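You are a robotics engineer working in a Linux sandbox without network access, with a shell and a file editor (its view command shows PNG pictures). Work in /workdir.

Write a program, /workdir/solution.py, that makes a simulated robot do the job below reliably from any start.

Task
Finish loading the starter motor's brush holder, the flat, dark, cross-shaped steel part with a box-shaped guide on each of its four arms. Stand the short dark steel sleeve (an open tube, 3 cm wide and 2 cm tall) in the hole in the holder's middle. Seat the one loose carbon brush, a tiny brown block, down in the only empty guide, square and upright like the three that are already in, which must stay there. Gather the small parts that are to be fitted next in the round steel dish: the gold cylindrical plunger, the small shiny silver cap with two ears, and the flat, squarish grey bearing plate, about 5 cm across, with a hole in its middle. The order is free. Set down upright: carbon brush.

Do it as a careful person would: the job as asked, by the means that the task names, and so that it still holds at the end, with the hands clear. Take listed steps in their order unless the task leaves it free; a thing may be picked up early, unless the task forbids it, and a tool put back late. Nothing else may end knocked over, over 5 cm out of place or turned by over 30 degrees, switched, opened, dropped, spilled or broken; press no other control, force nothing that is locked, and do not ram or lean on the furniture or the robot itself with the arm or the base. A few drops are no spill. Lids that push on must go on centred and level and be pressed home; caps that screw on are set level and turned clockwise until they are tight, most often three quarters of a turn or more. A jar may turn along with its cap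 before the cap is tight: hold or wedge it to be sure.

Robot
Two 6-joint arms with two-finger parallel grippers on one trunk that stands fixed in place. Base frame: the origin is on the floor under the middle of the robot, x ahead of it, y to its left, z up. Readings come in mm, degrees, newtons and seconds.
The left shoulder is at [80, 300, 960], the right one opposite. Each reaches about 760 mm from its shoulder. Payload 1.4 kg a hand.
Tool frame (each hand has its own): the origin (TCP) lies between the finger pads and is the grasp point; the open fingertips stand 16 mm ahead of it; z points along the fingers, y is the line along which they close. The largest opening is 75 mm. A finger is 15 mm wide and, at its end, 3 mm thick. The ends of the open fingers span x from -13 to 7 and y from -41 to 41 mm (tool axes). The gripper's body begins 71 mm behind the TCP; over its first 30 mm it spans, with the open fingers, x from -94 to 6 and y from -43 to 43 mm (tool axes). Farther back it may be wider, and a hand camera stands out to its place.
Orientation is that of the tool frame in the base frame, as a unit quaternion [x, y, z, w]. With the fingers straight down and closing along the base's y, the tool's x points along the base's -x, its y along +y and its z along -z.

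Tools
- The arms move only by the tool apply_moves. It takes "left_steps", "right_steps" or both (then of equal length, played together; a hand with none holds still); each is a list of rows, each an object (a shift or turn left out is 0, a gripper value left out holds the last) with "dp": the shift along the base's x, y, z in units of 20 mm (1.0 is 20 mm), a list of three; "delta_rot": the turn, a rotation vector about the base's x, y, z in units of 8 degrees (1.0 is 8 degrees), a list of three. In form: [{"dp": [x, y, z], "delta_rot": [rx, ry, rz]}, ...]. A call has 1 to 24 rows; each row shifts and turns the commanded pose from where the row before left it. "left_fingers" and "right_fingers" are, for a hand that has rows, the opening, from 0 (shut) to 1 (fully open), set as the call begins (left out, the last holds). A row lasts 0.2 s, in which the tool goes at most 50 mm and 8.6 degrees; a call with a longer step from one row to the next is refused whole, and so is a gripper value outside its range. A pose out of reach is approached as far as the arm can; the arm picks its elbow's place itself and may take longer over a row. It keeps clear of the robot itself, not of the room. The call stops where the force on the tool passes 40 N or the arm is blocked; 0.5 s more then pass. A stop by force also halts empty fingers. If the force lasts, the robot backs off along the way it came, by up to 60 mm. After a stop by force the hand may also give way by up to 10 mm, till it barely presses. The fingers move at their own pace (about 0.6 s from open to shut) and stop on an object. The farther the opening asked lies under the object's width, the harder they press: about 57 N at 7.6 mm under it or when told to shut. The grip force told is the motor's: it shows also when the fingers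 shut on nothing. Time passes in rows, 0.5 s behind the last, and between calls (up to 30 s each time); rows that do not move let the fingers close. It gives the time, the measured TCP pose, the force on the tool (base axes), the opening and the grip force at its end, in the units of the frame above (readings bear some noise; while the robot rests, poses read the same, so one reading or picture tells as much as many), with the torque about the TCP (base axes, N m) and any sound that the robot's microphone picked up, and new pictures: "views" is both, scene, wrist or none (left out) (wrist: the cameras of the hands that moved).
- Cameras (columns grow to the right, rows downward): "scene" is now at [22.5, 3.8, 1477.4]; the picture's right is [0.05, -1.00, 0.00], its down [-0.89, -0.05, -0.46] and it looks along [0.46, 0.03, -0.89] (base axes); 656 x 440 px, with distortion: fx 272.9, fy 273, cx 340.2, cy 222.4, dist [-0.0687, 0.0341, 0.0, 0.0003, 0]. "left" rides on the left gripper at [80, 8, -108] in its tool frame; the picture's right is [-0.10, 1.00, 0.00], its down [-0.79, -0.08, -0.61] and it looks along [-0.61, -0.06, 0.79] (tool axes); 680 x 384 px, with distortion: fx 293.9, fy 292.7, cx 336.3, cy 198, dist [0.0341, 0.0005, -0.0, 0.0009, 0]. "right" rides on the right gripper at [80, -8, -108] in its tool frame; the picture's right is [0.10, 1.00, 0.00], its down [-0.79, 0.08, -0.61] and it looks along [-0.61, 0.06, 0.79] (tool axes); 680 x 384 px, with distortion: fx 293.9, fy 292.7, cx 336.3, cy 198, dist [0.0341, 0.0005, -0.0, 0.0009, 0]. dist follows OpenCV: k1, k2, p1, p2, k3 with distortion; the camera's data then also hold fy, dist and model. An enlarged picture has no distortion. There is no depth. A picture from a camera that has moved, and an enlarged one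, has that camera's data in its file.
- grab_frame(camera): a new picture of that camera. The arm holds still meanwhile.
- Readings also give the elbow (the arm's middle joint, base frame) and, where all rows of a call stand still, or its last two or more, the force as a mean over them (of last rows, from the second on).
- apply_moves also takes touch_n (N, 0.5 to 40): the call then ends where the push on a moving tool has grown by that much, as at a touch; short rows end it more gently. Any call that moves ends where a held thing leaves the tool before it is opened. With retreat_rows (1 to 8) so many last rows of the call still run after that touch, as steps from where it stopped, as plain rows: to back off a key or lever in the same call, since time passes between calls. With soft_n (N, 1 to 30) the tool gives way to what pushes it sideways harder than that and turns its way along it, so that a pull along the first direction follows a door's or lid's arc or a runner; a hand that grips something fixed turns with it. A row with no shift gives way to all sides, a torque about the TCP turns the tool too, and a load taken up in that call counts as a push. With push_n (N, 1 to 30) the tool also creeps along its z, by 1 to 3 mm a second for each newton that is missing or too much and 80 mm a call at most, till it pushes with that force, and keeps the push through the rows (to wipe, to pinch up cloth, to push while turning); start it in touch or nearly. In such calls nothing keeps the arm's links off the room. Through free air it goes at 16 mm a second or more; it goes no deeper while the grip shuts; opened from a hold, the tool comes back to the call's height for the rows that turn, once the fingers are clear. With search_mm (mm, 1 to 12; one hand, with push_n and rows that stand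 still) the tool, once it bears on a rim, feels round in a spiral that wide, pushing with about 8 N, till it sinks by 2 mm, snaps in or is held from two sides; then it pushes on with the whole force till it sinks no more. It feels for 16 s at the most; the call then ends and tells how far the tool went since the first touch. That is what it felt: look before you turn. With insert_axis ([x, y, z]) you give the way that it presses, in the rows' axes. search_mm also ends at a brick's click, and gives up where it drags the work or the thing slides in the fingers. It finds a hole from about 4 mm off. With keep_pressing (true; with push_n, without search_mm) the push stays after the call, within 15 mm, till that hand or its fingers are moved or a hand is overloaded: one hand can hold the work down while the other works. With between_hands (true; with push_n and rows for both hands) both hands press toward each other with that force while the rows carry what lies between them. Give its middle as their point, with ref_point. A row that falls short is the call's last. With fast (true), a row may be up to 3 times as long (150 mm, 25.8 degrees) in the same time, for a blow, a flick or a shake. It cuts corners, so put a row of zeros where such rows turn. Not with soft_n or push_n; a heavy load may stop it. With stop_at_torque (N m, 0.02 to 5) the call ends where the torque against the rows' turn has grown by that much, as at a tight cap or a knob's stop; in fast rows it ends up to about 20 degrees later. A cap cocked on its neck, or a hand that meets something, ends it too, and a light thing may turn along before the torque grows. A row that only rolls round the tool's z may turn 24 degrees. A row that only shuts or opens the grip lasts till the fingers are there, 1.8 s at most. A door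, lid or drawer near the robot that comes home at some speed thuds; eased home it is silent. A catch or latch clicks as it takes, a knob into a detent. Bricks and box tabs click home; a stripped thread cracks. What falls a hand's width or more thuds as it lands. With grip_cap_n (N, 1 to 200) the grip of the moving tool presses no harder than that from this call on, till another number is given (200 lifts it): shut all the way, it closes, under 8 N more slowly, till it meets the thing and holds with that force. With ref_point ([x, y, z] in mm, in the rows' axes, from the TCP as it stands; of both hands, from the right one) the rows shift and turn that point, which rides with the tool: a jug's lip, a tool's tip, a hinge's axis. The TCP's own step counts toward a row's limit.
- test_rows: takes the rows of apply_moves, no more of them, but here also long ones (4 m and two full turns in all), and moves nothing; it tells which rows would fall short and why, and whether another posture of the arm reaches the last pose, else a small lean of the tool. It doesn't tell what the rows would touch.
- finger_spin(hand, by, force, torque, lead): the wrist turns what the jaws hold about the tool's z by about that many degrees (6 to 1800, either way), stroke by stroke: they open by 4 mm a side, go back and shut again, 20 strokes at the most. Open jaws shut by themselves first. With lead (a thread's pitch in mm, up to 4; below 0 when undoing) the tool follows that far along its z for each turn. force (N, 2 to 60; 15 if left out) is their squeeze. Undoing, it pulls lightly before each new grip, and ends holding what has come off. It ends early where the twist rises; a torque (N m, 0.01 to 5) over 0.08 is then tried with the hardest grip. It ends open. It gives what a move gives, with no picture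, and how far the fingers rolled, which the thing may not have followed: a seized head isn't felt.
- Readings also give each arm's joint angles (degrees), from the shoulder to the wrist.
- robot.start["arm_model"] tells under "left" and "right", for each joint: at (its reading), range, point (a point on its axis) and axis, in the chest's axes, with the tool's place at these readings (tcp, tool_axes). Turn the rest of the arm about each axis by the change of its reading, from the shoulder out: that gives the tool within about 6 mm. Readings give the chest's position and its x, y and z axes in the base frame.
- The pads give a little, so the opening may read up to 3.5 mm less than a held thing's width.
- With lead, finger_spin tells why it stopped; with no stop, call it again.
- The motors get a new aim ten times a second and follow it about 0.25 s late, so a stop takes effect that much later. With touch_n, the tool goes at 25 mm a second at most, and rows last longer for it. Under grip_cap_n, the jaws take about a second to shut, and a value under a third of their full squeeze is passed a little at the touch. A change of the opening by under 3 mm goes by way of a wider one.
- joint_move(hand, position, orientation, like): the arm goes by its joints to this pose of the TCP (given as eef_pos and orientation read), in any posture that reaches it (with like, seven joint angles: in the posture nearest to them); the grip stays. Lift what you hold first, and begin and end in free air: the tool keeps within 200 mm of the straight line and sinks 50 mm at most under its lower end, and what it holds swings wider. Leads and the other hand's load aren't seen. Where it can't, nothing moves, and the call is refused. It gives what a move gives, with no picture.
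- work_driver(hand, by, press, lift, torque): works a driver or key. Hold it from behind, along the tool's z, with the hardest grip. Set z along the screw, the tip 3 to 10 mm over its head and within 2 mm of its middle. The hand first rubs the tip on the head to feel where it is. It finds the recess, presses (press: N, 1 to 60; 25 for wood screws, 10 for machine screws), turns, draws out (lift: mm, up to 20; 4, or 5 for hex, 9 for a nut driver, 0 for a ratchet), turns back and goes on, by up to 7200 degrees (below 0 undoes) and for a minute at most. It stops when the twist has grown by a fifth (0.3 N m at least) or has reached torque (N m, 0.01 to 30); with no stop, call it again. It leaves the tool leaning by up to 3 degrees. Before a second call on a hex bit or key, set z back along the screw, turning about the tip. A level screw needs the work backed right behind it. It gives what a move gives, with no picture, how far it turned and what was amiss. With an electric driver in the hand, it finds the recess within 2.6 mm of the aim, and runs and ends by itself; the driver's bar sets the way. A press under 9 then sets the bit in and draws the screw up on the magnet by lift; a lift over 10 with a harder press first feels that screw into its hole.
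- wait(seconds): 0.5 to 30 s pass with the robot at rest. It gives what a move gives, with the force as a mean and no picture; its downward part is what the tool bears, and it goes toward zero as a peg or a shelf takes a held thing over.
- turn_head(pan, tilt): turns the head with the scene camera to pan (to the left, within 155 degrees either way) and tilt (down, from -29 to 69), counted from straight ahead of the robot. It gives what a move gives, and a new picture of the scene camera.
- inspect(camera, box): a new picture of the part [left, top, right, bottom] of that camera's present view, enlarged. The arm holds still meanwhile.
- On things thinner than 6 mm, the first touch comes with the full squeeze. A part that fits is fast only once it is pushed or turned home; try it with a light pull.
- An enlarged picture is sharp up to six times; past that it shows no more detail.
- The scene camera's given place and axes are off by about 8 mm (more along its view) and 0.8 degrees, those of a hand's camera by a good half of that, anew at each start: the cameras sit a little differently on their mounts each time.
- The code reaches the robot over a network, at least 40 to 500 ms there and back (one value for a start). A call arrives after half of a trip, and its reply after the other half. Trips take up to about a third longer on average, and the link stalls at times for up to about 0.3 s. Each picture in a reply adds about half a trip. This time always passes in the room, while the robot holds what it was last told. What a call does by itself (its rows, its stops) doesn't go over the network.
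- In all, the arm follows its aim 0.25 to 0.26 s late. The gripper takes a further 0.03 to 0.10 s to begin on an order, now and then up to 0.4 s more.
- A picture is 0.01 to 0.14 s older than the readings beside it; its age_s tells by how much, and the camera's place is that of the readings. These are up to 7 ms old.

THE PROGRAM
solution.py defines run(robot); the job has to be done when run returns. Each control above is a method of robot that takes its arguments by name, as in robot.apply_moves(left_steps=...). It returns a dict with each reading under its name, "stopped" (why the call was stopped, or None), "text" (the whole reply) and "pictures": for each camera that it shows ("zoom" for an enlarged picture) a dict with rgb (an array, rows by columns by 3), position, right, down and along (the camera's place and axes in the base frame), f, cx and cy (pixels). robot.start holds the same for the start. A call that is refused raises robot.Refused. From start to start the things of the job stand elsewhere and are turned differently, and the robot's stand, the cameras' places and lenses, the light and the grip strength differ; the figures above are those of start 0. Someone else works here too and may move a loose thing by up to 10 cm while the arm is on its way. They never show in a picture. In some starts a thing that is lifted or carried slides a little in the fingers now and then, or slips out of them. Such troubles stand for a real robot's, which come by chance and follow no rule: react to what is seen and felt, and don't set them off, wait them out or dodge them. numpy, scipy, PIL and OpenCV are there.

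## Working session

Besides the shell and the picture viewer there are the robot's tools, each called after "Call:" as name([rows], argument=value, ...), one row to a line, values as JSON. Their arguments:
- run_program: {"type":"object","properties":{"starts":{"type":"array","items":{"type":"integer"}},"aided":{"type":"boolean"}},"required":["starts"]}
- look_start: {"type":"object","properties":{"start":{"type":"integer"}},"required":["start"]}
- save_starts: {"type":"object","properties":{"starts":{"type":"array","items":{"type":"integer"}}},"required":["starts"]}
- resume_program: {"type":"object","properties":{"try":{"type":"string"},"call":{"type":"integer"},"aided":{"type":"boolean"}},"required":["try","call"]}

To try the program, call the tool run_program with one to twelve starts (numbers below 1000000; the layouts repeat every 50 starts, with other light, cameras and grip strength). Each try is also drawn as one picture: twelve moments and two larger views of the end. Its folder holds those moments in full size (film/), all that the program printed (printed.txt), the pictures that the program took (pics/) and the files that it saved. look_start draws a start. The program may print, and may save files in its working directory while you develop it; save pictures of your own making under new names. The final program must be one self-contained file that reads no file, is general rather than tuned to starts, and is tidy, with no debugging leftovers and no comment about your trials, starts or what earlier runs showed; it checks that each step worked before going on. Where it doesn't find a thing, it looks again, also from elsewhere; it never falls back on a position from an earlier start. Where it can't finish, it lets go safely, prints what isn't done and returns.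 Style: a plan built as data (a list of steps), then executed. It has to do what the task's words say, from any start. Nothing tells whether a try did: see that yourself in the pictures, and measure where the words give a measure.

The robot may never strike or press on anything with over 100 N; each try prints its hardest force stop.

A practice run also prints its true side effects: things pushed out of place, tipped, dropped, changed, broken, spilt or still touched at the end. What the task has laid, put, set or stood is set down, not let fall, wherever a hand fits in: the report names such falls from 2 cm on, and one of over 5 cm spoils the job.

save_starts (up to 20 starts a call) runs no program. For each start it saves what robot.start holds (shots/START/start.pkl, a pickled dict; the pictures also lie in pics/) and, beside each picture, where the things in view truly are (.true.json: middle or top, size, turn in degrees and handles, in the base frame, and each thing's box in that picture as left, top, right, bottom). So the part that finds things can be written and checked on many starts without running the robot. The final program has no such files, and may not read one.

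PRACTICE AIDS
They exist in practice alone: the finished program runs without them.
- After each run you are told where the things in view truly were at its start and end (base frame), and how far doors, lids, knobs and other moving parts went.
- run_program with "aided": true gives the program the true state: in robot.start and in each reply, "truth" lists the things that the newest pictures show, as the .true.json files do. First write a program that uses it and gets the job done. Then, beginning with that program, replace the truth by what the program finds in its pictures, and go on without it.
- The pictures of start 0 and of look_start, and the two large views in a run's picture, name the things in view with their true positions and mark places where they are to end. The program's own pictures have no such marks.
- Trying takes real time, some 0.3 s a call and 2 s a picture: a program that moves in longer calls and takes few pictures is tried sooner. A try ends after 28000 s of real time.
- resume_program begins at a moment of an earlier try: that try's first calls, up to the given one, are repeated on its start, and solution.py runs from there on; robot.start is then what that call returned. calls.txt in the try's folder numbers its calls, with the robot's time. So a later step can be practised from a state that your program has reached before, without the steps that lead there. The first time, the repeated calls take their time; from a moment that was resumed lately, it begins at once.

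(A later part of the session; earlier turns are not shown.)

```bash
cd /workdir && cat src/40_fit.py src/42_search.py
```

```text
# ---------------------------------------------------------------- fitting models to pictures

EDGE_SLOPE = 0.035      # change of log brightness per pixel at which an edge counts half


def edge_offsets(view, points, tangents, bright, reach):
    """For each edge point, the picture's best edge within reach mm across it.

    Gives which points are in view, their normals, the offsets (pixels) and the edges' quality (0 to 1)."""
    uv = view.project(points)
    along = view.project(points + 0.05 * tangents) - uv
    scale = view.scale(points.mean(0))
    keep = view.inside(uv) & (np.linalg.norm(along, axis=1) > 0.012 * scale)
    if not keep.any():
        return keep, np.zeros((0, 2)), np.zeros(0), np.zeros(0)
    uv, along = uv[keep], unit(along[keep])
    normal = along @ np.array([[0, 1.0], [-1, 0]])
    sign = np.sign(np.sum((view.project(points[keep] + 0.05 * bright[keep]) - uv) * normal, 1).round(4))

    width = max(reach * scale, 1.5)
    steps = np.arange(-np.ceil(2 * width) - 1, np.ceil(2 * width) + 2) / 2
    line = uv[:, None] + steps[:, None] * normal[:, None]
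    spread = np.linspace(-1, 1, 5) * np.clip(0.5 * scale, 1, 5)
    du, dv = [np.mean([sample(g, line + s * along[:, None]) for s in spread], 0) for g in view.slopes(0.8)]
    across = du * normal[:, None, :1] + dv * normal[:, None, 1:]
    lengthwise = du * along[:, None, :1] + dv * along[:, None, 1:]
    power, stray = (across ** 2).mean(2), (lengthwise ** 2).mean(2)
    quality = power / (power + 6 * stray + EDGE_SLOPE ** 2)
    quality *= np.where(sign[:, None] * across.mean(2) < 0, 0.2, 1)
    peak = (power[:, 1:-1] >= power[:, :-2]) & (power[:, 1:-1] > power[:, 2:])
    merit = quality[:, 1:-1] * peak
    best = (merit * power[:, 1:-1] ** 0.1 * np.exp(-(steps[1:-1] / width) ** 2)).argmax(1)
    rows = np.arange(len(uv))
    a, b, c = (np.sqrt(power[rows, best + k]) for k in range(3))
    between = np.clip(0.5 * (a - c) / np.minimum(a - 2 * b + c, -1e-9), -0.5, 0.5)
    return keep, normal, steps[best + 1] + between / 2, merit[rows, best]


def pixel_rates(view, points, normal, pivot):
    """How far each point moves along its normal per mm and degree of a nudge about the pivot."""
    local = apply(inv(view.T), points)
    n = normal * np.diag(view.K)[:2]
    push = np.c_[n, -np.sum(n * local[:, :2], 1) / local[:, 2]] / local[:, 2:] @ view.T[:3, :3].T
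    return np.c_[push, np.radians(np.cross(points - pivot, push))]


@dataclass
class Fit:
    T: np.ndarray
    score: float        # share of the visible edges that the picture bears out
    shown: float        # length of the visible edges, mm

    @property
    def p(self):
        return self.T[:3, 3]

    @property
    def yaw(self):
        return heading(self.T[:3, 0])


def fit_shape(view, shape, T, slack, reaches, others=(), prior=None, axes=np.eye(3)):
    """Moves the shape from T onto the picture's edges, looking as far as each of reaches (mm) in turn.

    slack tells how far (mm, degrees) it is likely to lie from the prior, along and about the axes."""
    prior = T if prior is None else prior
    frame = np.kron(np.eye(2), axes)
    stiffness = frame @ np.diag(np.asarray(slack, float) ** -2) @ frame.T
    score = shown = 0.0
    for reach in reaches:
        points, tangents, bright = shape.seen(T, view.eye, others)
        if len(points) < 8:
            return Fit(T, 0.0, 0.0)
        keep, normal, offset, quality = edge_offsets(view, points, tangents, bright, reach)
        if keep.sum() < 8:
            return Fit(T, 0.0, 0.0)
        scale = view.scale(T[:3, 3])
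        rates = pixel_rates(view, points[keep], normal, T[:3, 3])
        width = max(0.4 * reach * scale, 0.7)
        step, pull = np.zeros(6), stiffness @ gap(prior, T)
        for _ in range(4):
            weight = quality / (1 + ((offset - rates @ step) / width) ** 2) ** 2 / (3 * width) ** 2
            step = np.linalg.solve(rates.T * weight @ rates + stiffness, rates.T * weight @ offset + pull)
        T = nudged(T, step)
        tolerance = max(0.25 * scale, 0.9)
        score = float(np.mean(quality * np.exp(-0.5 * ((offset - rates @ step) / tolerance) ** 2)))
        shown = keep.sum() * shape.spacing
    return Fit(T, score, shown)


def edge_field(view, corner, shape, z, mm):
    """The picture's sharp edges seen from above, as vectors of twice their angle, mm per pixel."""
    middle = [*(np.asarray(corner) + np.asarray(shape) * mm / 2), z]
    fine = int(np.clip(round(view.scale(middle) * mm), 1, 6))
    start, size = np.asarray(corner) - mm * (fine - 1) / (2 * fine), np.asarray(shape) * fine
    top = cv2.GaussianBlur(view.top_view(view.log, start, size, z, mm / fine), (0, 0), 0.7)
    top -= cv2.GaussianBlur(top, (0, 0), 2.5)
    known = cv2.erode(view.top_view(np.ones(view.size[::-1], np.uint8), start, size, z, mm / fine), np.ones((13, 13)))
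    dy, dx = (cv2.Scharr(top, cv2.CV_32F, *d) / 32 for d in ((1, 0), (0, 1)))
    power = (dx * dx + dy * dy).mean(2)
    field = np.dstack([(dx * dx - dy * dy).mean(2), 2 * (dx * dy).mean(2)]) * (known / (power + EDGE_SLOPE ** 2))[..., None]
    return cv2.GaussianBlur(cv2.resize(field, tuple(shape[::-1]), interpolation=cv2.INTER_AREA) * fine, (0, 0), 1.0)


def stencil(view, shape, T, z, mm, half, others):
    """What edge_field would show of the shape at T, and the area that it covers."""
    points, tangents, _ = shape.seen(T, view.eye, others)
    flat, ahead = (view.on_plane(view.project(p), z)[:, :2] for p in (points, points + 0.1 * tangents))
    middle = view.on_plane(view.project([*T[:2, 3], z]), z)[:2]
    cells = np.clip(np.round((flat - middle) / mm).astype(int) + half, 0, 2 * half)
    d = (ahead - flat) * 10
    length = np.linalg.norm(d, axis=1)[:, None] + 1e-6
    field, area = np.zeros((2 * half + 1,) * 2 + (2,), np.float32), np.zeros((2 * half + 1,) * 2, np.float32)
    np.add.at(field, tuple(cells.T), np.c_[d[:, 1] ** 2 - d[:, 0] ** 2, -2 * d[:, 0] * d[:, 1]] / length)
    field = cv2.GaussianBlur(field, (0, 0), 1.0)
    size = np.linalg.norm(field, axis=2, keepdims=True)
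    field /= np.sqrt(size + 0.3 * size.max() + 1e-6)
    if len(cells):
        cv2.fillConvexPoly(area, cv2.convexHull(cells[:, ::-1].astype(np.int32)), 1.0)
    return field / (np.linalg.norm(field) + 1e-6), cv2.dilate(area, np.ones((7, 7)))


def sweep(view, shape, rests, centre, reach, mm, others=(), count=3):
    """Tries the shape in each of its resting poses everywhere within reach of centre.

    Gives the count best matches and their poses, at places or in poses well apart."""
    middle = apply(rests[0], shape.points).mean(0)
    z, span = BENCH_Z + middle[2], round(reach / mm)
    slant = apart(view.eye, centre) / max(view.eye[2] - z, 40.0)
    half = int(max(np.max(np.hypot(p[:, 0], p[:, 1]) + slant * np.abs(p[:, 2] - middle[2]) * 1.2)
                   for p in (apply(rest, shape.points) for rest in rests)) / mm) + 5
    corner = np.asarray(centre[:2], float) - (span + half) * mm
    field = edge_field(view, corner, (2 * (span + half) + 1,) * 2, z, mm)
    energy = (field ** 2).sum(2)
    if energy.max() < 0.02:
        return []
    poses, matches = [on_bench(*centre[:2]) @ rest for rest in rests], []
    for T in poses:
        pattern, area = stencil(view, shape, T, z, mm, half, others)
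        around = np.maximum(cv2.matchTemplate(energy, area, cv2.TM_CCORR), 0) + 0.01 * area.sum()
        matches.append(cv2.matchTemplate(field, pattern, cv2.TM_CCORR) / np.sqrt(around + 1e-6))
    matches, found = np.array(matches), []
    for _ in range(count):
        k, i, j = np.unravel_index(matches.argmax(), matches.shape)
        found.append((matches[k, i, j], shifted(poses[k], ((i - span) * mm, (j - span) * mm, 0))))
        alike = [np.linalg.norm(gap(rest, rests[k])[3:]) < 25 for rest in rests]
        matches[alike, max(i - 4, 0):i + 5, max(j - 4, 0):j + 5] = -1
    return found
```

```bash
cd /workdir && cat src/44_parts.py src/45_map.py
```

```text
# ---------------------------------------------------------------- the things of the job (mm, origin under the middle)

RIM_Z, GUIDE_FLOOR_Z, GUIDE_RADIUS, DISH_FLOOR_Z = 13, 3, 26, 13
PIGTAIL = np.array([(3.1, 0.6, 8.6), (2.8, 0.9, 10.2), (2.1, 1.5, 11.2), (1.2, 2.1, 11.7), (0.2, 2.7, 11.9),
                    (-1.0, 3.2, 11.9), (-2.2, 3.5, 11.9)])
RED, YELLOW, BRIGHT = np.array([1, -0.5, -0.5]), np.array([0.5, 0.5, -1]), np.full(3, 1 / 3)


def spin(degrees):
    return pose(R=rot((0, 0, degrees)))


def circle(r, z, count=12):
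    return np.array([apply(spin(a), (r, 0, z)) for a in np.arange(count) * 360 / count])


def holder_shape():
    shape, floor = Shape(1.2), 3.5
    near, back, far, inner, outer = 15.7, 35.4, 37.0, 7.0, 8.57
    for T in map(spin, (0, 90, 180, 270)):
        def edge(a, b, bright=(0, 0, 0)):
            shape.line(apply(T, a), apply(T, b), apply(T, bright))

        shape.block((back, -outer, 0), (far, outer, RIM_Z), T)
        edge((far, -outer, RIM_Z), (far, outer, RIM_Z), (-1, 0, 0))
        edge((back, -inner, RIM_Z), (back, inner, RIM_Z), (1, 0, 0))
        edge((far, -outer, floor), (far, outer, floor))
        for s in (-1, 1):
            shape.block((near, s * inner, 0), (far, s * outer, RIM_Z), T)
            edge((near, s * outer, RIM_Z), (far, s * outer, RIM_Z), (0, -s, 0))
            edge((near, s * inner, RIM_Z), (back, s * inner, RIM_Z), (0, s, 0))
            edge((near, s * outer, floor), (far, s * outer, floor))
            for x in (near, far):
                edge((x, s * outer, floor), (x, s * outer, RIM_Z))
        shape.ring(2.15, (18.1, 18.1, 4.4), -1, T=T)
        shape.ring(16.7, (0, 0, floor), span=(32, 58), T=T)
        shape.ring(33.0, (0, 0, 2.5), span=(17, 73), T=T)
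    return shape


def brush_shape():
    shape = Shape(0.6)
    shape.box((-5.4, -5.5, 0.3), (5.4, 5.5, 7.5))
    return shape


def sleeve_shape():
    shape = Shape(1.2)
    shape.drum(15.35, 0.6, 15.35, 17.5)
    for z in (0.6, 17.5):
        shape.ring(15.35, (0, 0, z))
        shape.ring(12.35, (0, 0, z), 1)
    return shape


def cap_shape():
    shape, flange, corner = Shape(1.0), 1.5, 61.0
    shape.drum(10.9, flange, 10.9, 11.6)
    shape.drum(10.9, 11.6, 9.4, 13.1)
    shape.ring(10.9, (0, 0, flange))
    shape.ring(10.9, (0, 0, 11.6), -1)
    shape.ring(9.4, (0, 0, 13.1))
    for T in map(spin, (0, 180)):
        shape.ring(1.8, (17.5, 0, flange), 1, T=T)
        shape.ring(4.45, (17.5, 0, flange), span=(-corner, corner), T=T)
        shape.ring(12.95, (0, 0, flange), span=(corner, 180 - corner), T=T)
        for out in (rot((0, 0, corner))[:, 0], rot((0, 0, -corner))[:, 0]):
            shape.line(apply(T, 12.95 * out + flange * UP), apply(T, 4.45 * out + (17.5, 0, flange)))
    return shape


def plate_shape():
    shape, top = Shape(1.3), 2.9
    outline = [(-24.4, -16), (-22.7, -19.8), (-18.6, -21.5), (18.6, -21.5), (22.7, -19.8), (24.4, -16), (24.4, 11.2),
               (21.8, 16), (14.7, 20.6), (11.7, 21.5), (-18.6, 21.5), (-22.7, 19.8), (-24.4, 16)]
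    shape.path([(x, y, top) for x, y in outline], closed=True)
    for r, z, bright in ((15.9, top, 0), (13.5, 5.5, 0), (9.0, 5.5, 0), (6.2, 4.1, 1)):
        shape.ring(r, (1.5, 2.5, z), bright)
    for x, y in ((-19.3, 13.5), (-17.6, -14.5), (15.5, -15.5)):
        shape.ring(1.6, (x, y, top), 1)
    shape.box((-24.5, -4.2, top), (-22.6, 15.0, 9.0))
    return shape


def plunger_shape():
    shape, axis = Shape(1.3), pose((0, 0, 9.6), rot((0, 90, 0)))
    for r, a, b in ((9.4, -0.9, 35.6), (9.9, -6.7, -0.9), (4.8, -15.8, -6.7), (7.7, -20.5, -15.8)):
        shape.drum(r, a, r, b, axis)
        shape.ring(r, (0, 0, a), T=axis)
        shape.ring(r, (0, 0, b), T=axis)
    shape.box((-35.8, -4.1, 8.7), (-20.5, 4.1, 10.5))
    return shape


def dish_shape():
    shape = Shape(4.0)
    shape.ring(74.0, (0, 0, 41.5))
    shape.ring(63.0, (0, 0, 13.0))
    for T in map(spin, range(0, 360, 20)):
        shape.solid(apply(T, [(r + d, s * r * 0.176, z) for r, z in ((63.5, 5), (71, 40)) for d in (0, 1) for s in (-1, 1)]))
    return shape


@dataclass(eq=False)
class Kind:
    """How a thing looks, lies and is held."""
    name: str
    shape: Shape
    height: float
    grain: float            # mm per cell of the search for it
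    headings: range
    mark: tuple = None      # points on it, a colour, and by how much they stand out from the bench in that colour
    pinches: tuple = ()     # the point between the fingertips, the heading along which they close, and the width there
    lean: float = 0.0       # of the fingers, at which they hold it and the camera sees it best

    def __post_init__(self):
        flat = self.shape.points[:, :2]
        outline = np.vstack([flat[ConvexHull(flat).vertices], [0, 0]])
        self.radius = np.linalg.norm(outline, axis=1).max()
        self.bulk = np.array([(x, y, z) for x, y in outline for z in (0, self.height)])

    def rests(self):
        return [spin(a) for a in self.headings]

    def middle(self, T):
        return apply(T, self.height / 2 * UP)

    def tint(self, view, T):
        """How far (0 to 1) the picture shows the thing's telltale colour."""
        if self.mark is None:
            return 1.0
        points, colour, contrast = self.mark
        return float(np.clip(np.nan_to_num((view.colour(apply(T, points)) - view.bench) @ colour / contrast), 0, 1))


HOLDER = Kind("brush holder", holder_shape(), RIM_Z, 1.3, range(0, 90, 6))
DISH = Kind("dish", dish_shape(), 42, 2.5, range(1))
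PLUNGER = Kind("plunger", plunger_shape(), 19.5, 1.3, range(0, 360, 6), ([(x, 0, 12) for x in range(5, 32, 4)], YELLOW, 0.4),
               [((11, 0, 4), a, 18.8) for a in (90, 270)])
PLATE = Kind("bearing plate", plate_shape(), 9, 1.1, range(0, 360, 8), None,
             [((0, 0, 0), a, 43) for a in (90, 270)] + [((0, 2, 0), a, 48.9) for a in (0, 180)])
CAP = Kind("cap", cap_shape(), 13, 0.9, range(0, 180, 15), (circle(5, 13), BRIGHT, 0.6),
           [((0, 0, 3.5), a, 21.8) for a in range(0, 360, 15)])
SLEEVE = Kind("sleeve", sleeve_shape(), 18, 0.9, range(1), (circle(5, 17), -BRIGHT, 0.3),
              [((0, 0, 11), a, 30.6) for a in range(0, 360, 15)], -25)
BRUSH = Kind("carbon brush", brush_shape(), 13, 0.6, range(0, 360, 15), (PIGTAIL, RED, 0.45),
             [((0, 0, 4.5), a, 11.5) for a in range(0, 360, 90)], -30)
KINDS = (HOLDER, DISH, PLUNGER, PLATE, CAP, SLEEVE, BRUSH)


def recognise(kind, windows, reach, rests=None, slack=0.3, others=(), count=4, allowed=lambda T: True):
    """The best fit of the kind within reach of the centre of any window (view, centre), and that view.

    slack (mm) is the doubt about the bench's height. The score counts the telltale colour in."""
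    hits = []
    for view, centre in windows:
        mm = max(kind.grain, 0.9 / view.scale([*centre[:2], BENCH_Z]))
        found = sweep(view, kind.shape, rests or kind.rests(), centre, reach, mm, others, count)
        hits += [(match * (0.5 + kind.tint(view, T)), T, view, mm) for match, T in found if allowed(T)]
    best = Fit(np.eye(4), 0.0, 0.0), None
    for _, T, view, mm in sorted(hits, key=lambda hit: -hit[0])[:3 * count]:
        fit = fit_shape(view, kind.shape, T, (5, 5, slack, 0.3, 0.3, 8), mm * np.array([1.6, 1.2, 1, 0.7, 0.5]), others)
        fit.score *= 0.4 + 0.6 * kind.tint(view, fit.T)
        if fit.score > best[0].score:
            best = fit, view
    return best

# ---------------------------------------------------------------- the bench's own pattern as a map

class BenchMap:
    """A top view of the bench's mottling, by which a hand camera finds its true pose."""
    CORNER, SHAPE, PATCH = np.array([200, -620]), (580, 1240), 16

    def __init__(self, views):
        total, self.cover = np.zeros(self.SHAPE + (2,), np.float32), np.zeros(self.SHAPE, np.float32)
        for view in views:
            pattern, known = self.pattern(view, np.ones(view.size[::-1], np.uint8))
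            total += pattern
            self.cover += known
        self.image = total / np.maximum(self.cover, 1)[..., None]

    def pattern(self, view, mask):
        """Local contrast in brightness and hue, seen from above, and where it is known."""
        known = cv2.erode(view.top_view(mask, self.CORNER, self.SHAPE), np.ones((3, 3))).astype(np.float32)
        top = view.top_view(cv2.GaussianBlur(view.log, (0, 0), 0.7), self.CORNER, self.SHAPE)
        top = np.dstack([top.mean(2), 2 * (top[..., 0] - top[..., 2])]) * known[..., None]
        fine, wide = (cv2.GaussianBlur(top, (0, 0), s) / (cv2.GaussianBlur(known, (0, 0), s)[..., None] + 1e-4)
                      for s in (1.5, 6))
        return np.tanh((fine - wide) / 0.06) * known[..., None], known

    def matches(self, view, mask, reach):
        """Bench points, and the pixels at which the view shows them."""
        pattern, known = self.pattern(view, mask)
        half, edge = self.PATCH, self.PATCH + reach
        whole = cv2.erode(known * np.minimum(self.cover, 1), np.ones((2 * half + 1,) * 2))
        spots = np.argwhere(whole[edge:-edge:10, edge:-edge:10] > 0) * 10 + edge
        to_picture = view.plane_map(self.CORNER, BENCH_Z, 1.0)
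        points, pixels = [], []
        for i, j in spots[np.linspace(0, len(spots) - 1, min(len(spots), 300)).astype(int)]:
            match = cv2.matchTemplate(self.image[i - edge:i + edge + 1, j - edge:j + edge + 1],
                                      pattern[i - half:i + half + 1, j - half:j + half + 1], cv2.TM_CCORR_NORMED)
            _, best, _, (b, a) = cv2.minMaxLoc(match)
            if best > 0.4 and 0 < a < 2 * reach and 0 < b < 2 * reach:
                fine = [0.5 * (lo - hi) / min(lo - 2 * best + hi, -1e-6)
                        for lo, hi in (match[a - 1:a + 2:2, b], match[a, b - 1:b + 2:2])]
                points.append([*(self.CORNER + (i + a - reach, j + b - reach) + fine), BENCH_Z])
                u = to_picture @ (j, i, 1)
                pixels.append(u[:2] / u[2])
        return np.array(points), np.array(pixels)

    def locate(self, view, mask, pivot, covariance):
        """How to nudge the view about the pivot onto the pattern, and the information (inverse covariance) in that.

        covariance tells how far off the view may be. None if the pattern isn't found."""
        start, step, prior = view.T, np.zeros(6), np.linalg.inv(covariance)
        lever = np.sqrt(np.trace(covariance[:3, :3])) + 3 * np.sqrt(np.trace(covariance[3:, 3:]))
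        for reach in (int(np.clip(2 * lever, 7, 36)), 4):
            points, pixels = self.matches(view, mask, reach)
            if len(points) < 15:
                break
            points, pixels = np.repeat(points, 2, 0), pixels.ravel()
            normals = np.tile(np.eye(2), (len(points) // 2, 1))
            tolerance = np.array([0.45 * view.scale(p) for p in points]) + 0.15
            for attempt in range(4):
                rates = -pixel_rates(view, points, normals, pivot + step[:3]) / tolerance[:, None]
                miss = (pixels - view.project(points[::2]).ravel()) / tolerance + rates @ step
                if attempt == 0 and reach > 4:
                    step = consensus(rates, miss, prior)
                weight = np.repeat((1 + ((miss - rates @ step) ** 2).reshape(-1, 2).sum(1) / 2) ** -2, 2)
                information = rates.T * weight @ rates / 3
                evidence = rates.T * weight @ miss / 3
                step = np.linalg.solve(information + prior, evidence)
                view.T = nudged(pose(pivot), step) @ pose(-pivot) @ start
        view.T = start
        if len(points) < 30 or weight.sum() < max(30, 0.2 * len(weight)) or step @ prior @ step > 40:
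            return None
        self.stats = weight.sum() / 2, len(weight) / 2, step @ prior @ step  #dbg
        return np.linalg.solve(information + 1e-6 * prior, evidence), information


def consensus(rates, miss, prior):
    """The step that explains most of the matches (pairs of rows), from those that a few of them suggest."""
    rng = np.random.default_rng(0)
    best, most = np.zeros(6), 0.0
    for _ in range(150):
        rows = (2 * rng.integers(len(miss) // 2, size=(3, 1)) + [0, 1]).ravel()
        for _ in range(2):
            step = np.linalg.solve(rates[rows].T @ rates[rows] + prior, rates[rows].T @ miss[rows])
            agree = ((miss - rates @ step) ** 2).reshape(-1, 2).sum(1) < 9
            rows = np.repeat(agree, 2)
        merit = agree.sum() - 0.3 * step @ prior @ step
        if merit > most:
            best, most = step, merit
    return best
```

```bash
cd /workdir && cat src/50_chain.py src/52_hand.py src/60_arm.py
```

```text
# ---------------------------------------------------------------- an arm's geometry

class Chain:
    """An arm's six joints, and an estimate of how its true pose differs from the motors' readings."""
    JOINTS = [0, 1, 3, 4, 5, 6]
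    LEAST_ELBOW = 18.0      # an arm near its full stretch follows its commands badly

    def __init__(self, start, side):
        model = start["arm_model"][side]
        chest = pose(start["chest position"], np.array(start["chest axes"]).T)
        self.at, self.limits, points, axes = (np.array(model[key], float)[self.JOINTS]
                                              for key in ("at", "range", "point", "axis"))
        self.limits[2, 0] = self.LEAST_ELBOW
        self.points, self.axes = apply(chest, points), unit(axes @ chest[:3, :3].T)
        self.tool = chest @ pose(model["tcp"], Rotation.from_matrix(np.array(model["tool_axes"]).T).as_matrix())
        square = np.r_[0, self.at[1:4], 90, 0]
        self.at, (self.tool, self.points, self.axes) = square, self.posed(square)
        self.wrist = self.points[5] + self.axes[5] * ((self.points[4] - self.points[5]) @ self.axes[5])
        self.wrist_frame = Rotation.from_matrix(self.axes[3:].T * (1, 1, -1)).as_matrix()
        # The errors: six joint offsets, a shift of the base and a turn of the hand about the TCP.
        self.error = np.zeros(12)
        self.doubt = np.diag(np.array([1, 1, 1, 2.5, 2, 3.5, 12, 10, 4, 0.6, 0.6, 0.6]) ** 2)
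        self.last_fixed = None

    def posed(self, q):
        """The tool's pose, and each joint's point and axis, at the joint angles q."""
        T, points, axes = np.eye(4), np.zeros((6, 3)), np.zeros((6, 3))
        for k in range(6):
            points[k], axes[k] = apply(T, self.points[k]), T[:3, :3] @ self.axes[k]
            R = rot(self.axes[k] * (q[k] - self.at[k]))
            T = T @ pose(self.points[k] - R @ self.points[k], R)
        return T @ self.tool, points, axes

    def forward(self, q):
        return self.posed(q)[0]

    def inverse(self, T):
        """Joint angles for the pose, whatever their limits; None if it is out of reach."""
        move = T @ inv(self.tool)
        out = apply(move, self.wrist) - self.points[0]
        turn = heading(out) - heading(self.wrist - self.points[0])
        M = self.wrist_frame.T @ rot((0, 0, -turn)) @ move[:3, :3] @ self.wrist_frame
        pitch, swing, roll = np.arctan2(-M[1, 2], M[2, 2]), np.arcsin(M[0, 2]), np.arctan2(M[0, 1], M[0, 0])
        shoulder, elbow, fore, wrist = (np.vstack([self.points[1:4], self.wrist]) - self.points[0]) @ (1j, 0, 1)
        target = rot((0, 0, -turn)) @ out @ (1j, 0, 1)
        upper, lower, span = elbow - shoulder, fore - elbow, target - shoulder - (wrist - fore) * np.exp(1j * pitch)
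        cosine = (abs(span) ** 2 - abs(upper) ** 2 - abs(lower) ** 2) / (2 * abs(upper * lower))
        if abs(cosine) > 1:
            return None
        bend = np.arccos(cosine) - np.angle(lower / upper)
        lift = np.angle(span / (upper + lower * np.exp(1j * bend)))
        return self.at + np.r_[turn * np.sign(self.axes[0, 2]), np.degrees([lift, bend, pitch - lift - bend, swing, roll])]

    def true_pose(self, q):
        return shifted(self.forward(q + self.error[:6]), self.error[6:9]) @ pose(R=rot(self.error[9:]))

    def solve(self, T):
        """The readings at which the tool truly stands at T; None if it is out of reach."""
        q = self.inverse(shifted(T, -self.error[6:9]) @ pose(R=rot(-self.error[9:])))
        return None if q is None else q - self.error[:6]

    def room(self, q):
        """Degrees to the nearest joint limit."""
        return -90.0 if q is None else float(np.minimum(q - self.limits[:, 0], self.limits[:, 1] - q).min())

    def spread(self, q):
        """The true pose's nudge per unit of each error, and the errors' covariance on coming to q."""
        T, points, axes = self.posed(q + self.error[:6])
        rates = np.vstack([np.radians(np.cross(axes, T[:3, 3] - points)).T, axes.T])
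        moved = 0.0 if self.last_fixed is None else np.linalg.norm((q - self.last_fixed)[:5]) / 30
        drift = np.r_[np.full(6, 0.1), np.full(3, 0.4), np.full(3, 0.06)] ** 2 * (0.3 + moved)
        return np.c_[rates, np.eye(6, 3), np.vstack([np.zeros((3, 3)), T[:3, :3]])], self.doubt + np.diag(drift)

    def covariance(self, q):
        rates, doubt = self.spread(q)
        return rates @ doubt @ rates.T

    def learn(self, q, T, information):
        """Takes in that the tool truly stood at T, with that inverse covariance, at the readings q."""
        before = self.error.copy()
        for _ in range(3):
            rates, doubt = self.spread(q)
            gain = doubt @ rates.T @ np.linalg.solve(information @ rates @ doubt @ rates.T + np.eye(6), information)
            self.error = before + gain @ (gap(T, self.true_pose(q)) + rates @ (self.error - before))
        self.doubt, self.last_fixed = doubt - gain @ rates @ doubt, q

# ---------------------------------------------------------------- the hand, and what it must keep clear of

TIP_CORNERS = np.array([(-5.7, 0, 17.7), (7.3, 0, 17.7)])


def tool_turn(closing, lean):
    """The tool's axes when the fingers close level along that heading and lean away from the camera."""
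    return rot((0, 0, closing - 90)) @ rot((0, -lean, 0)) @ np.diag([-1.0, 1, -1])


def pinching(point, closing, lean):
    """The tool's pose with the lowest part of the pads at the point."""
    R = tool_turn(closing, lean)
    middle = R @ (np.clip(1 + 0.19 * lean, -5.7, 7.3), 0, 17.7)
    return pose(np.asarray(point) - [*middle[:2], (TIP_CORNERS @ R[2]).min()], R)


def finger_shape(opening):
    """The fingers' outlines, in the tool frame."""
    shape = Shape(0.8)
    for s in (-1, 1):
        def at(*corners):
            return [(x, s * (opening / 2 + y), z) for x, y, z in corners]

        for _ in range(3):
            shape.path(at((7, 0.2, 16), (7, 2.6, 16)))
        shape.path(at((7, 3.27, 14), (7, 7.75, -10.8), (7, 13.55, -25)))
        shape.path(at((7, -0.1, 15), (7, 1.36, -20)))
        if opening > 25:
            shape.path(at((6, -0.1, 16), (-4, -0.1, 16), (-26.5, 0.2, -10)))
    return shape


def finger_solids(opening):
    shape = Shape(1.0)
    for s in (-1, 1):
        shape.solid([(x, s * (opening / 2 + y), z) for z, back, thick in ((16, -4, 3), (-45, -57, 18))
                     for x in (back, 7) for y in (0, thick)])
    return shape


def hand_points(opening):
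    """Points on the outside of a hand, in the tool frame; away from the tips they stand out by a safe distance."""
    levels = ((17.7, -5.7, 7.3, 3), (9, -13, 7.3, 4.5), (2, -19, 8, 6), (-10, -30, 9, 10), (-25, -50, 12, 18),
              (-45, -76, 14, 32), (-62, -102, 14, 34), (-100, -102, 14, 34))
    fingers = [(x, s * (opening / 2 + y), z) for z, back, front, thick in levels
               for x in np.linspace(back, front, 4) for y in (0, thick) for s in (-1, 1)]
    camera = [(x, y, z) for x, z in ((68, -112), (92, -98), (108, -118)) for y in (-22, -8, 8, 22)]
    return np.array(fingers + camera)


class Terrain:
    """Heights above the bench of what stands on it, widened by a margin (mm); beyond clear_to stand other things."""
    CORNER, CELL, SHAPE = np.array([0, -700]), 2.0, (500, 700)

    def __init__(self, places, clear_to, margin):
        self.heights = np.zeros(self.SHAPE, np.uint8)
        for kind, T in places.items():
            layer, points = np.zeros_like(self.heights), apply(T, kind.bulk)
            cv2.fillConvexPoly(layer, cv2.convexHull(self.cells(points)), round(np.ptp(points[:, 2]) + self.floor(points)))
            if kind is DISH:
                cv2.circle(layer, self.cells(T[None, :3, 3])[0].tolist(), round(63 / self.CELL), DISH_FLOOR_Z, -1)
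            self.heights = np.maximum(self.heights, layer)
        size = 2 * round(margin / self.CELL) + 1
        self.heights = cv2.dilate(self.heights, cv2.getStructuringElement(cv2.MORPH_ELLIPSE, (size, size)))
        self.heights[int(clear_to / self.CELL):] = 110

    @staticmethod
    def floor(points):
        rise = points[:, 2].min() - BENCH_Z
        return rise if rise > 2.5 else 0.0

    def cells(self, points):
        """Columns and rows."""
        cells = np.round((points[:, :2] - self.CORNER) / self.CELL)
        return np.clip(cells, 0, np.array(self.SHAPE) - 1).astype(np.int32)[:, ::-1]

    def clearance(self, points):
        column, row = self.cells(points).T
        return float((points[:, 2] - BENCH_Z - self.heights[row, column]).min())

# ---------------------------------------------------------------- moving an arm

class Setback(Exception):
    """Something has gone wrong that a fresh start of the step may mend."""


class Arm:
    PLAY = np.array([0.25, 0.8, 0.55, 0.3, 0.3, 0.3])       # degrees by which friction holds each joint back
    RUN_UP = 24.0                                           # mm over which a landing gets its joints sliding

    def __init__(self, robot, side):
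        self.robot, self.side = robot, side
        self.chain, self.camera = Chain(robot.start, side), Camera(robot, side)
        self._read(robot.start)
        self.aim = self.q       # where the joints would come to rest without friction
        self.told_mount = self.mount = inv(self.chain.forward(self.q)) @ self.camera.first.told
        self.home = pose((250, 480 if side == "left" else -480, 1000), tool_turn(90, 10))
        self.calibrated = False

    def _read(self, reply):
        self._note(pose(reply[self.side + "_eef_pos"], Rotation.from_quat(reply[self.side + "_orientation"]).as_matrix()))
        self.width = reply[self.side + "_gripper_width"]

    def _note(self, reading):
        self.q = self.chain.inverse(reading)

    @property
    def pose(self):
        return self.chain.true_pose(self.q)

    def _call(self, steps, **options):
        rows = [{"dp": (step[:3] / 20).tolist(), "delta_rot": (step[3:] / 8).tolist()} for step in steps]
        reply = self.robot.apply_moves(**{self.side + "_steps": rows}, views="none", **options)
        self._read(reply)
        return reply["stopped"]

    def set_fingers(self, opening, force=200):
        self._call(np.zeros((6, 6)), grip_cap_n=force, **{self.side + "_fingers": float(np.clip(opening / 75, 0, 1))})

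    def follow(self, path, heed=1.0, **options):
        """Leads the joints through the path, each commanded ahead by its play. Tells why it stopped early, if it did.

        heed is the share of the miss at the end that later moves make up for."""
        steps, passed, way, aim = [], self.q, np.zeros(6), self.aim
        for q in path:
            moves = np.abs(q - passed) > 0.03
            way, passed = np.where(moves, np.sign(q - passed), way), np.where(moves, q, passed)
            ahead = np.where(way == 0, aim, q + way * self.PLAY)
            step, aim = gap(self.chain.forward(ahead), self.chain.forward(aim)), ahead
            parts = int(max(np.linalg.norm(step[:3]) / 48, np.linalg.norm(step[3:]) / 8.4)) + 1
            steps += [step / parts] * parts
        for end in range((len(steps) - 1) % 24 + 1, len(steps) + 1, 24):
            stopped = self._call(steps[max(end - 24, 0):end], **options)
            if stopped:
                self.aim = self.q
                note("STOPPED", stopped)  #dbg
                return stopped
        note("  follow", self.side[0], len(steps), "miss", (self.q - path[-1]) * np.where(way, 1, np.nan), way.astype(int), gap(self.chain.forward(self.q), self.chain.forward(path[-1]))[:3], quiet=True)  #dbg
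        self.aim = aim + heed * (self.q - path[-1]) * np.abs(way)
        return None

    def angles(self, T):
        """Joint angles for the pose, kept within what the joints can do."""
        q = self.chain.solve(T)
        if q is None or q[2] < 10:
            raise Setback("a place is out of reach")
        return np.clip(q, self.chain.limits[:, 0] + 2, self.chain.limits[:, 1] - 2)

    def paced(self, way, pace):
        """A path through the joint angles of way, at most pace mm a row, that starts and ends gently."""
        poses = [self.chain.forward(q) for q in way]
        steps = np.array([gap(b, a) for a, b in zip(poses, poses[1:])])
        along = np.r_[0, np.cumsum(np.maximum(np.linalg.norm(steps[:, :3], axis=1), 4.5 * np.linalg.norm(steps[:, 3:], axis=1)))]
        if along[-1] < 1:
            return []
        marks = [0.0]
        while marks[-1] < along[-1] / 2:
            marks.append(marks[-1] + min(pace, 3 + 0.7 * marks[-1]))
        marks = np.array(marks) * along[-1] / 2 / marks[-1]
        marks = np.r_[marks[1:], along[-1] - marks[-2::-1]]
        return list(np.array([np.interp(marks, along, column) for column in np.transpose(way)]).T)

    def upward(self, by):
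        """A path straight up."""
        here = self.pose
        way = [self.angles(shifted(here, z * UP)) for z in np.linspace(0, by, 2 + int(by / 15))[1:]]
        return self.paced([self.q] + way, 20) if by > 1 else []

    def go(self, path, heed=1.0):
        stopped = self.follow(path, heed) if path else None
        if stopped:
            raise Setback(stopped)

    def travel(self, goal, terrain, points, headroom):
        """Takes the tool to the goal or above it, with the points (tool frame) headroom mm over the terrain."""
        here, start, end = self.pose, self.q, self.angles(goal)
        length = max(np.linalg.norm(goal[:3, 3] - here[:3, 3]), 2.5 * np.abs(end - start).max(), 1.0)
        shares = np.linspace(0, 1, 3 + int(length / 10))
        swung = [self.chain.true_pose(start + share * (end - start)) for share in shares]
        line = here[:3, 3] + shares[:, None] * (goal[:3, 3] - here[:3, 3])
        for straightness in (1.0, 0.7, 0.35, 0.0):
            poses = [shifted(T, (p - T[:3, 3]) * (straightness, straightness, 1)) for T, p in zip(swung, line)]
            lifts = np.array([max(headroom - terrain.clearance(apply(T, points)), 0) for T in poses])
            lifts = (lifts - 0.6 * length * np.abs(shares - shares[:, None])).max(1)
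            poses = [shifted(T, lift * UP) for T, lift in zip(poses, lifts)]
            if all(q is not None and q[2] > min(start[2], end[2], 48) - 6 for q in map(self.chain.solve, poses)):
                break
        self.go(self.upward(lifts[0]) + self.paced([self.angles(T) for T in poses], 30))

    def land(self, goal, heed=1.0):
        """Comes straight down on the goal, always in the same way, so that friction leaves the same miss."""
        height = max(self.pose[2, 3] - goal[2, 3], self.RUN_UP)
        path = self.upward(goal[2, 3] + height - self.pose[2, 3])
        descent = np.array([self.angles(shifted(goal, z * UP)) for z in np.arange(0, height + 2, 4)[::-1]])
        idle = np.abs(descent[-6] - descent[-1]) < 0.4
        descent[:, idle] = descent[-1, idle]
        path += self.paced([path[-1] if path else self.q, descent[0] - 0.7 * idle], 15)
        self.go(path + [descent[0] - 0.35 * idle, *descent, descent[-1], descent[-1]], heed)

    def _placed(self, view):
        self._note(view.told @ inv(self.told_mount))
        view.T = self.pose @ self.mount
        return view

    def frame(self):
        return self._placed(self.camera.frame())

    def close_up(self, centre, span):
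        return self._placed(self.camera.zoom(self.pose @ self.mount, centre, span))

    def fingers(self):
        """The fingers, as something that hides other things."""
        return finger_solids(self.width), self.pose

    def find_fingertips(self):
        """Corrects the camera's place on the hand from where it sees the fingers. Tells how well they fitted."""
        tips, T = np.array([7.0, 0, 10]), np.eye(4)
        ray = unit(tips - self.told_mount[:3, 3])
        across = unit(np.cross(ray, (0, 1, 0)))
        axes = np.array([across, np.cross(ray, across), ray]).T
        sideways = [(a, b, 0) for a in range(-12, 13, 3) for b in range(-12, 13, 3)]
        lengthwise = [(0, 0, c) for c in range(-21, 22, 3)]
        scores = []
        for opening, span, offsets, slack in ((22, 38, sideways, (6, 6, 0.5)), (75, 66, lengthwise, (1, 1, 6))):
            self.set_fingers(opening)
            view, shape = self.camera.zoom(self.told_mount, apply(T, tips), span), finger_shape(self.width)
            view.T = self.told_mount = inv(self.chain.forward(self.q)) @ view.told
            fit = max((fit_shape(view, shape, shifted(T, axes @ offset), slack + (0.01,) * 3, (2, 1.4, 1, 0.7, 0.5), axes=axes)
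                       for offset in offsets), key=lambda fit: fit.score)
            show(view, "fingers", (shape, fit.T))  #dbg
            T = fit.T
            axes[:, 2] = unit(apply(T, tips) - view.eye)
            scores.append(fit.score)
        self.mount = inv(T) @ self.told_mount
        note("fingertips", self.side, T[:3, 3], np.array(scores))  #dbg
        return min(scores)
```

```bash
cd /workdir && cat src/70_shop.py src/75_route.py
```

```text
# ---------------------------------------------------------------- what is known of the bench

class Workshop:
    """The arms, the head, and where the things stand."""
    TILES = [(x, y) for x, row in ((390, (-375, -125, 125, 375)), (590, (-400, -133, 133, 400))) for y in row]

    def __init__(self, robot):
        self.robot = robot
        self.arms = [Arm(robot, side) for side in ("left", "right")]
        self.head, self.head_pose, self.head_error = Camera(robot, "scene"), None, np.eye(4)
        self.places, self.map, self.clear_to = {}, None, 1000.0

    def terrain(self, margin, without=None):
        return Terrain({kind: T for kind, T in self.places.items() if kind is not without}, self.clear_to, margin)

    def move_empty(self, arm, goal, headroom=30):
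        arm.travel(goal, self.terrain(20), hand_points(arm.width), headroom)

    def park(self, but=None):
        """Takes the arms out of the way, and out of the head's view of the bench."""
        for arm in self.arms:
            if arm is not but and np.linalg.norm(gap(arm.pose, arm.home)) > 40:
                self.move_empty(arm, arm.home, 60 if self.places else 120)

    # ---- with the head

    def head_view(self, centre, span=280):
        view = self.head.zoom(self.head_pose @ self.head_error, [*centre[:2], BENCH_Z], span)
        view.T = view.told @ self.head_error
        return view

    def survey(self):
        """Maps the bench and finds the things on it."""
        self.park()
        self.head_pose = View(self.robot.turn_head(pan=0, tilt=55)["pictures"]["scene"]).told
        tiles = [(self.head_view(centre), centre) for centre in self.TILES]
        self.level_head(tiles)
        for view, _ in tiles:
            view.T = view.told @ self.head_error
        self.map = BenchMap([view for view, _ in tiles])
        for kind in KINDS:
            self.spot(kind, tiles)

    def level_head(self, tiles):
        """Corrects the head camera's height and tilt by the holder, which is flat and of known size."""
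        fit, _ = recognise(HOLDER, quarters(tiles), 70, count=2)
        if fit.score < 0.25:
            raise Setback("the brush holder is not to be seen")
        view = self.head_view(fit.p, 200)
        fit = fit_shape(view, HOLDER.shape, fit.T, (20, 20, 15, 1, 1, 5), (1.5, 1, 1, 1, 0.7, 0.7, 0.7, 0.7))
        righting = pose(view.eye, rot(np.degrees(np.cross(fit.T[:3, 2], UP)))) @ pose(-view.eye)
        righting[2, 3] += BENCH_Z - apply(righting, fit.p)[2]
        self.head_error = inv(view.told) @ righting @ view.T
        note("head", fit.score, gap(view.told @ self.head_error, view.told))  #dbg

    def spot(self, kind, tiles):
        """Finds the thing on the bench in those of the head's pictures, if they show it."""
        def free(T):
            return all(apart(T[:3, 3], at[:3, 3]) > 0.9 * other.radius for other, at in self.places.items() if other is not kind)

        fit, view = recognise(kind, quarters(tiles), 70, count=4 if kind is BRUSH else 2, allowed=free)
        note("spot", kind.name, round(fit.score, 2), fit.p, round(fit.yaw), versus(self, kind, fit.T))  #dbg
        if fit.score < 0.25:
            return False
        if kind is HOLDER:
            fit.T = min((fit.T @ spin(a) for a in (0, 90, 180, 270)), key=lambda T: brush_signs(view, T))
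        if kind is DISH:
            fit.T = on_bench(*fit.p[:2], heading(min((fit.p - arm.chain.points[0] for arm in self.arms), key=np.linalg.norm)))
        self.places[kind] = fit.T
        self.clear_to = max(apply(T, other.bulk)[:, 0].max() for other, T in self.places.items()) + 25
        return True

    def find(self, kind):
        """Looks for the thing with the head: round where it was last, then all over the bench."""
        self.park()
        last = self.places.pop(kind, None)
        for centres in ([last[:2, 3]] if last is not None else [], self.TILES):
            if centres and self.spot(kind, [(self.head_view(centre), centre) for centre in centres]):
                return
        raise Setback(f"the {kind.name} is not to be seen")

    # ---- with a hand's camera

    def calibrate(self, arm):
        """Finds the camera's place on the hand, and the arm's errors, over the near part of the bench."""
        if not arm.calibrated:
            x, y = self.places[HOLDER][0, 3] - 90, np.sign(arm.home[1, 3])
            for across, closing in ((330, 90), (170, 90 + 40 * y)):
                self.move_empty(arm, pose((x, across * y, BENCH_Z + 85), tool_turn(closing, 0)))
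                arm.calibrated = arm.calibrated or arm.find_fingertips() > 0.35
                self.take_bearings(arm)

    def take_bearings(self, arm, load=None):
        """Learns where the hand truly is from the bench's pattern; load is the kind of thing that it holds."""
        view = arm.frame()
        mask = np.zeros(view.size[::-1], np.uint8)
        mask[6:-6, 8:-8] = 1
        hand = hand_points(arm.width)
        covered = [apply(arm.pose, hand[hand[:, 0] < 20])]
        covered += [apply(T, kind.bulk * (1.1, 1.1, 1)) for kind, T in self.places.items()]
        for points in covered:
            points = points[apply(inv(view.T), points)[:, 2] > 10]
            if len(points) > 2:
                cv2.fillConvexPoly(mask, cv2.convexHull(np.clip(view.project(points), -5e3, 5e3).astype(np.int32)), 0)
        T = arm.pose
        found = self.map.locate(view, mask, T[:3, 3], arm.chain.covariance(arm.q))
        if found is not None:
            arm.chain.learn(arm.q, nudged(T, found[0]), found[1])
        note("  bearings", arm.side[0], *((gap(arm.pose, T), np.round(self.map.stats)) if found else ("FAILED",)))  #dbg
        view.T = arm.pose @ arm.mount
        return view

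    def sight(self, arm, kind, reach, hidden_by=(), turns=None):
        """Fits the thing in a close-up, within reach mm of where it should be. Tells whether it is there."""
        T = self.places[kind]
        view = arm.close_up(kind.middle(T), 1.7 * (kind.radius + reach))
        rise = T[2, 3] - BENCH_Z
        turns = turns or ((0,) if len(kind.headings) == 1 else range(0, 360, 15) if kind is BRUSH else (0, -7, 7))
        rests = [pose((0, 0, rise * (rise > 2.5)), rot((0, 0, heading(T[:3, 0]) + turn))) for turn in turns]
        others = [arm.fingers()] + [(other.shape, self.places[other]) for other in hidden_by]
        fit, _ = recognise(kind, [(view, T[:3, 3])], reach, rests, 1.0, others)
        note("  sight", kind.name, round(fit.score, 2), round(fit.shown), gap(fit.T, T), versus(self, kind, fit.T))  #dbg
        show(view, kind.name, (kind.shape, fit.T if fit.score else T, others))  #dbg
        if fit.score < 0.25:
            return False
        self.places[kind] = fit.T
        return True


def quarters(tiles):
    return [(view, (x + dx, y + dy)) for view, (x, y) in tiles for dx, dy in product((-50, 50), (-65, 65))]


def brush_signs(view, holder):
    """How much of a brush's copper lead shows in the guide on the holder's x axis."""
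    seat = holder @ pose((GUIDE_RADIUS, 0, GUIDE_FLOOR_Z))
    return max(BRUSH.tint(view, seat @ spin(a)) for a in (0, 90, 180, 270))

# ---------------------------------------------------------------- choosing how to hold a thing and where to put it

PICK_SPARE, RELEASE_SPARE = 14.0, 7.0       # mm by which the fingers stand open round a thing
LEANS = (-35, -30, -20, -10, 0, 10, 20, 30, 37, 42, 46, 49)


@dataclass
class Grasp:
    arm: Arm
    tool: np.ndarray        # the tool's pose in the thing's frame
    width: float
    cost: float


@dataclass
class Seat:
    """A pose for a thing, in the frame of its base (None for the bench)."""
    base: Kind
    offset: np.ndarray
    cost: float = 0.0

    def place(self, places):
        return self.offset if self.base is None else places[self.base] @ self.offset


def over_rim(tool, holder):
    """The tool's pose, raised till the fingertips stay above the holder's guides."""
    return shifted(tool, max(holder[2, 3] + RIM_Z + 0.3 - apply(tool, TIP_CORNERS)[:, 2].min(), 0) * UP)


class Router:
    """Finds the grasp and the seat that suit the arms best."""

    def __init__(self, shop, kind):
        self.shop, self.kind = shop, kind
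        self.terrain = shop.terrain(4, without=kind)
        self.hands = {opening: hand_points(opening) for _, _, width in kind.pinches
                      for opening in (width + PICK_SPARE, width + RELEASE_SPARE)}
        self.grasps = [Grasp(arm, pinching(point, closing, lean), width, ((lean - kind.lean) / 45) ** 2)
                       for arm in shop.arms for point, closing, width in kind.pinches for lean in LEANS]

    def strain(self, grasp, tool, spare):
        """Grows as the joints near their limits on coming down there; infinite if the hand doesn't get there."""
        chain = grasp.arm.chain
        if apart(tool[:3, 3], chain.points[0]) > 700:
            return np.inf
        q = chain.solve(tool)
        if chain.room(q) < 3 or self.terrain.clearance(apply(tool, self.hands[grasp.width + spare])) < -1.5:
            return np.inf
        room = min(chain.room(q), chain.room(chain.solve(shifted(tool, 55 * UP))))
        return np.inf if room < 3 else 2 * np.exp(-room / 6) + np.exp((46 - q[2]) / 7)

    def picking(self, grasp, T):
        return self.strain(grasp, T @ grasp.tool, PICK_SPARE)

    def placing(self, grasp, seat):
        tool, cost = seat.place(self.shop.places) @ grasp.tool, seat.cost
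        if seat.base is HOLDER:
            tool = over_rim(tool, self.shop.places[HOLDER])
            if self.kind is BRUSH:      # closing across the guide centres the brush where the fit is tight
                cost += 2 * abs(tool[:3, 1] @ self.shop.places[HOLDER][:3, 0])
        return cost + self.strain(grasp, tool, RELEASE_SPARE)

    def best_pair(self, priced, seats):
        """The least cost, and its grasp and seat, from (cost, grasp) pairs."""
        best = np.inf, None, None
        for (price, grasp), seat in sorted(product(priced, seats), key=lambda pair: pair[0][0] + pair[1].cost):
            if price + seat.cost >= best[0] - 0.1:
                break
            cost = price + self.placing(grasp, seat)
            if cost < best[0]:
                best = cost, grasp, seat
        return best

    def route(self, seats):
        """A grasp and one of the seats; or a seat on the bench, if it is better to take the thing anew from there."""
        T = self.shop.places[self.kind]
        picks = []
        for grasp in self.grasps:
            detour = np.linalg.norm(gap(T @ grasp.tool, grasp.arm.pose)[3:]) / 100
            picks.append((grasp.cost + self.picking(grasp, T) + 0.3 * min(detour, 1), grasp))
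        picks = sorted((pick for pick in picks if pick[0] < np.inf), key=lambda pick: pick[0])
        if not picks:
            raise Setback(f"no hand gets at the {self.kind.name}")
        best = self.best_pair(picks, seats)
        if best[0] > 2.0:
            best = min(best, self.relay(picks, seats), key=lambda route: route[0])
        if best[0] == np.inf:
            raise Setback(f"no hand gets the {self.kind.name} to its place")
        note("route", self.kind.name, round(best[0], 2), best[1].arm.side, "lean", round(np.degrees(np.arcsin(-best[1].tool[2, 0]))), "closing", round(heading((T @ best[1].tool)[:3, 1])), best[2].base and best[2].base.name, best[2].offset[:3, 3])  #dbg
        return best[1:]

    def relay(self, picks, seats):
        stride = max(len(self.kind.pinches) // 2, 1) if len(self.kind.pinches) > 4 else 1
        seconds = [grasp for k, grasp in enumerate(self.grasps) if k // len(LEANS) % stride == 0]
        seconds = sorted(((self.best_pair([(grasp.cost, grasp)], seats)[0], grasp) for grasp in seconds), key=lambda s: s[0])
        firsts = [(price - grasp.cost, grasp) for price, grasp in picks[:4] + picks[4::max(len(picks) // 6, 1)]]
        best = np.inf, None, None
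        for seat in self.bench_seats():
            onward = 1.0 + min(price + self.picking(grasp, seat.offset) for price, grasp in seconds[:5])
            if onward + seat.cost < best[0]:
                cost, grasp, _ = self.best_pair(firsts, [seat])
                if onward + cost < best[0]:
                    best = onward + cost, grasp, seat
        return best

    def bench_seats(self):
        """Free places among the things, the nearest to this one first."""
        spots = np.array([T[:2, 3] for T in self.shop.places.values()])
        hull = ConvexHull(spots).equations
        terrain, here = self.shop.terrain(self.kind.radius + 22, without=self.kind), self.shop.places[self.kind][:2, 3]
        grid = product(*(np.arange(lo, hi, 35) for lo, hi in zip(spots.min(0), spots.max(0))))
        free = [p for p in grid if (hull @ (*p, 1)).max() < 25 and terrain.clearance(np.array([(*p, BENCH_Z)])) >= 0]
        return [Seat(None, on_bench(*p, yaw), apart(p, here) / 600)
                for p in sorted(free, key=lambda p: apart(p, here)) for yaw in range(0, 360, 30)]
```

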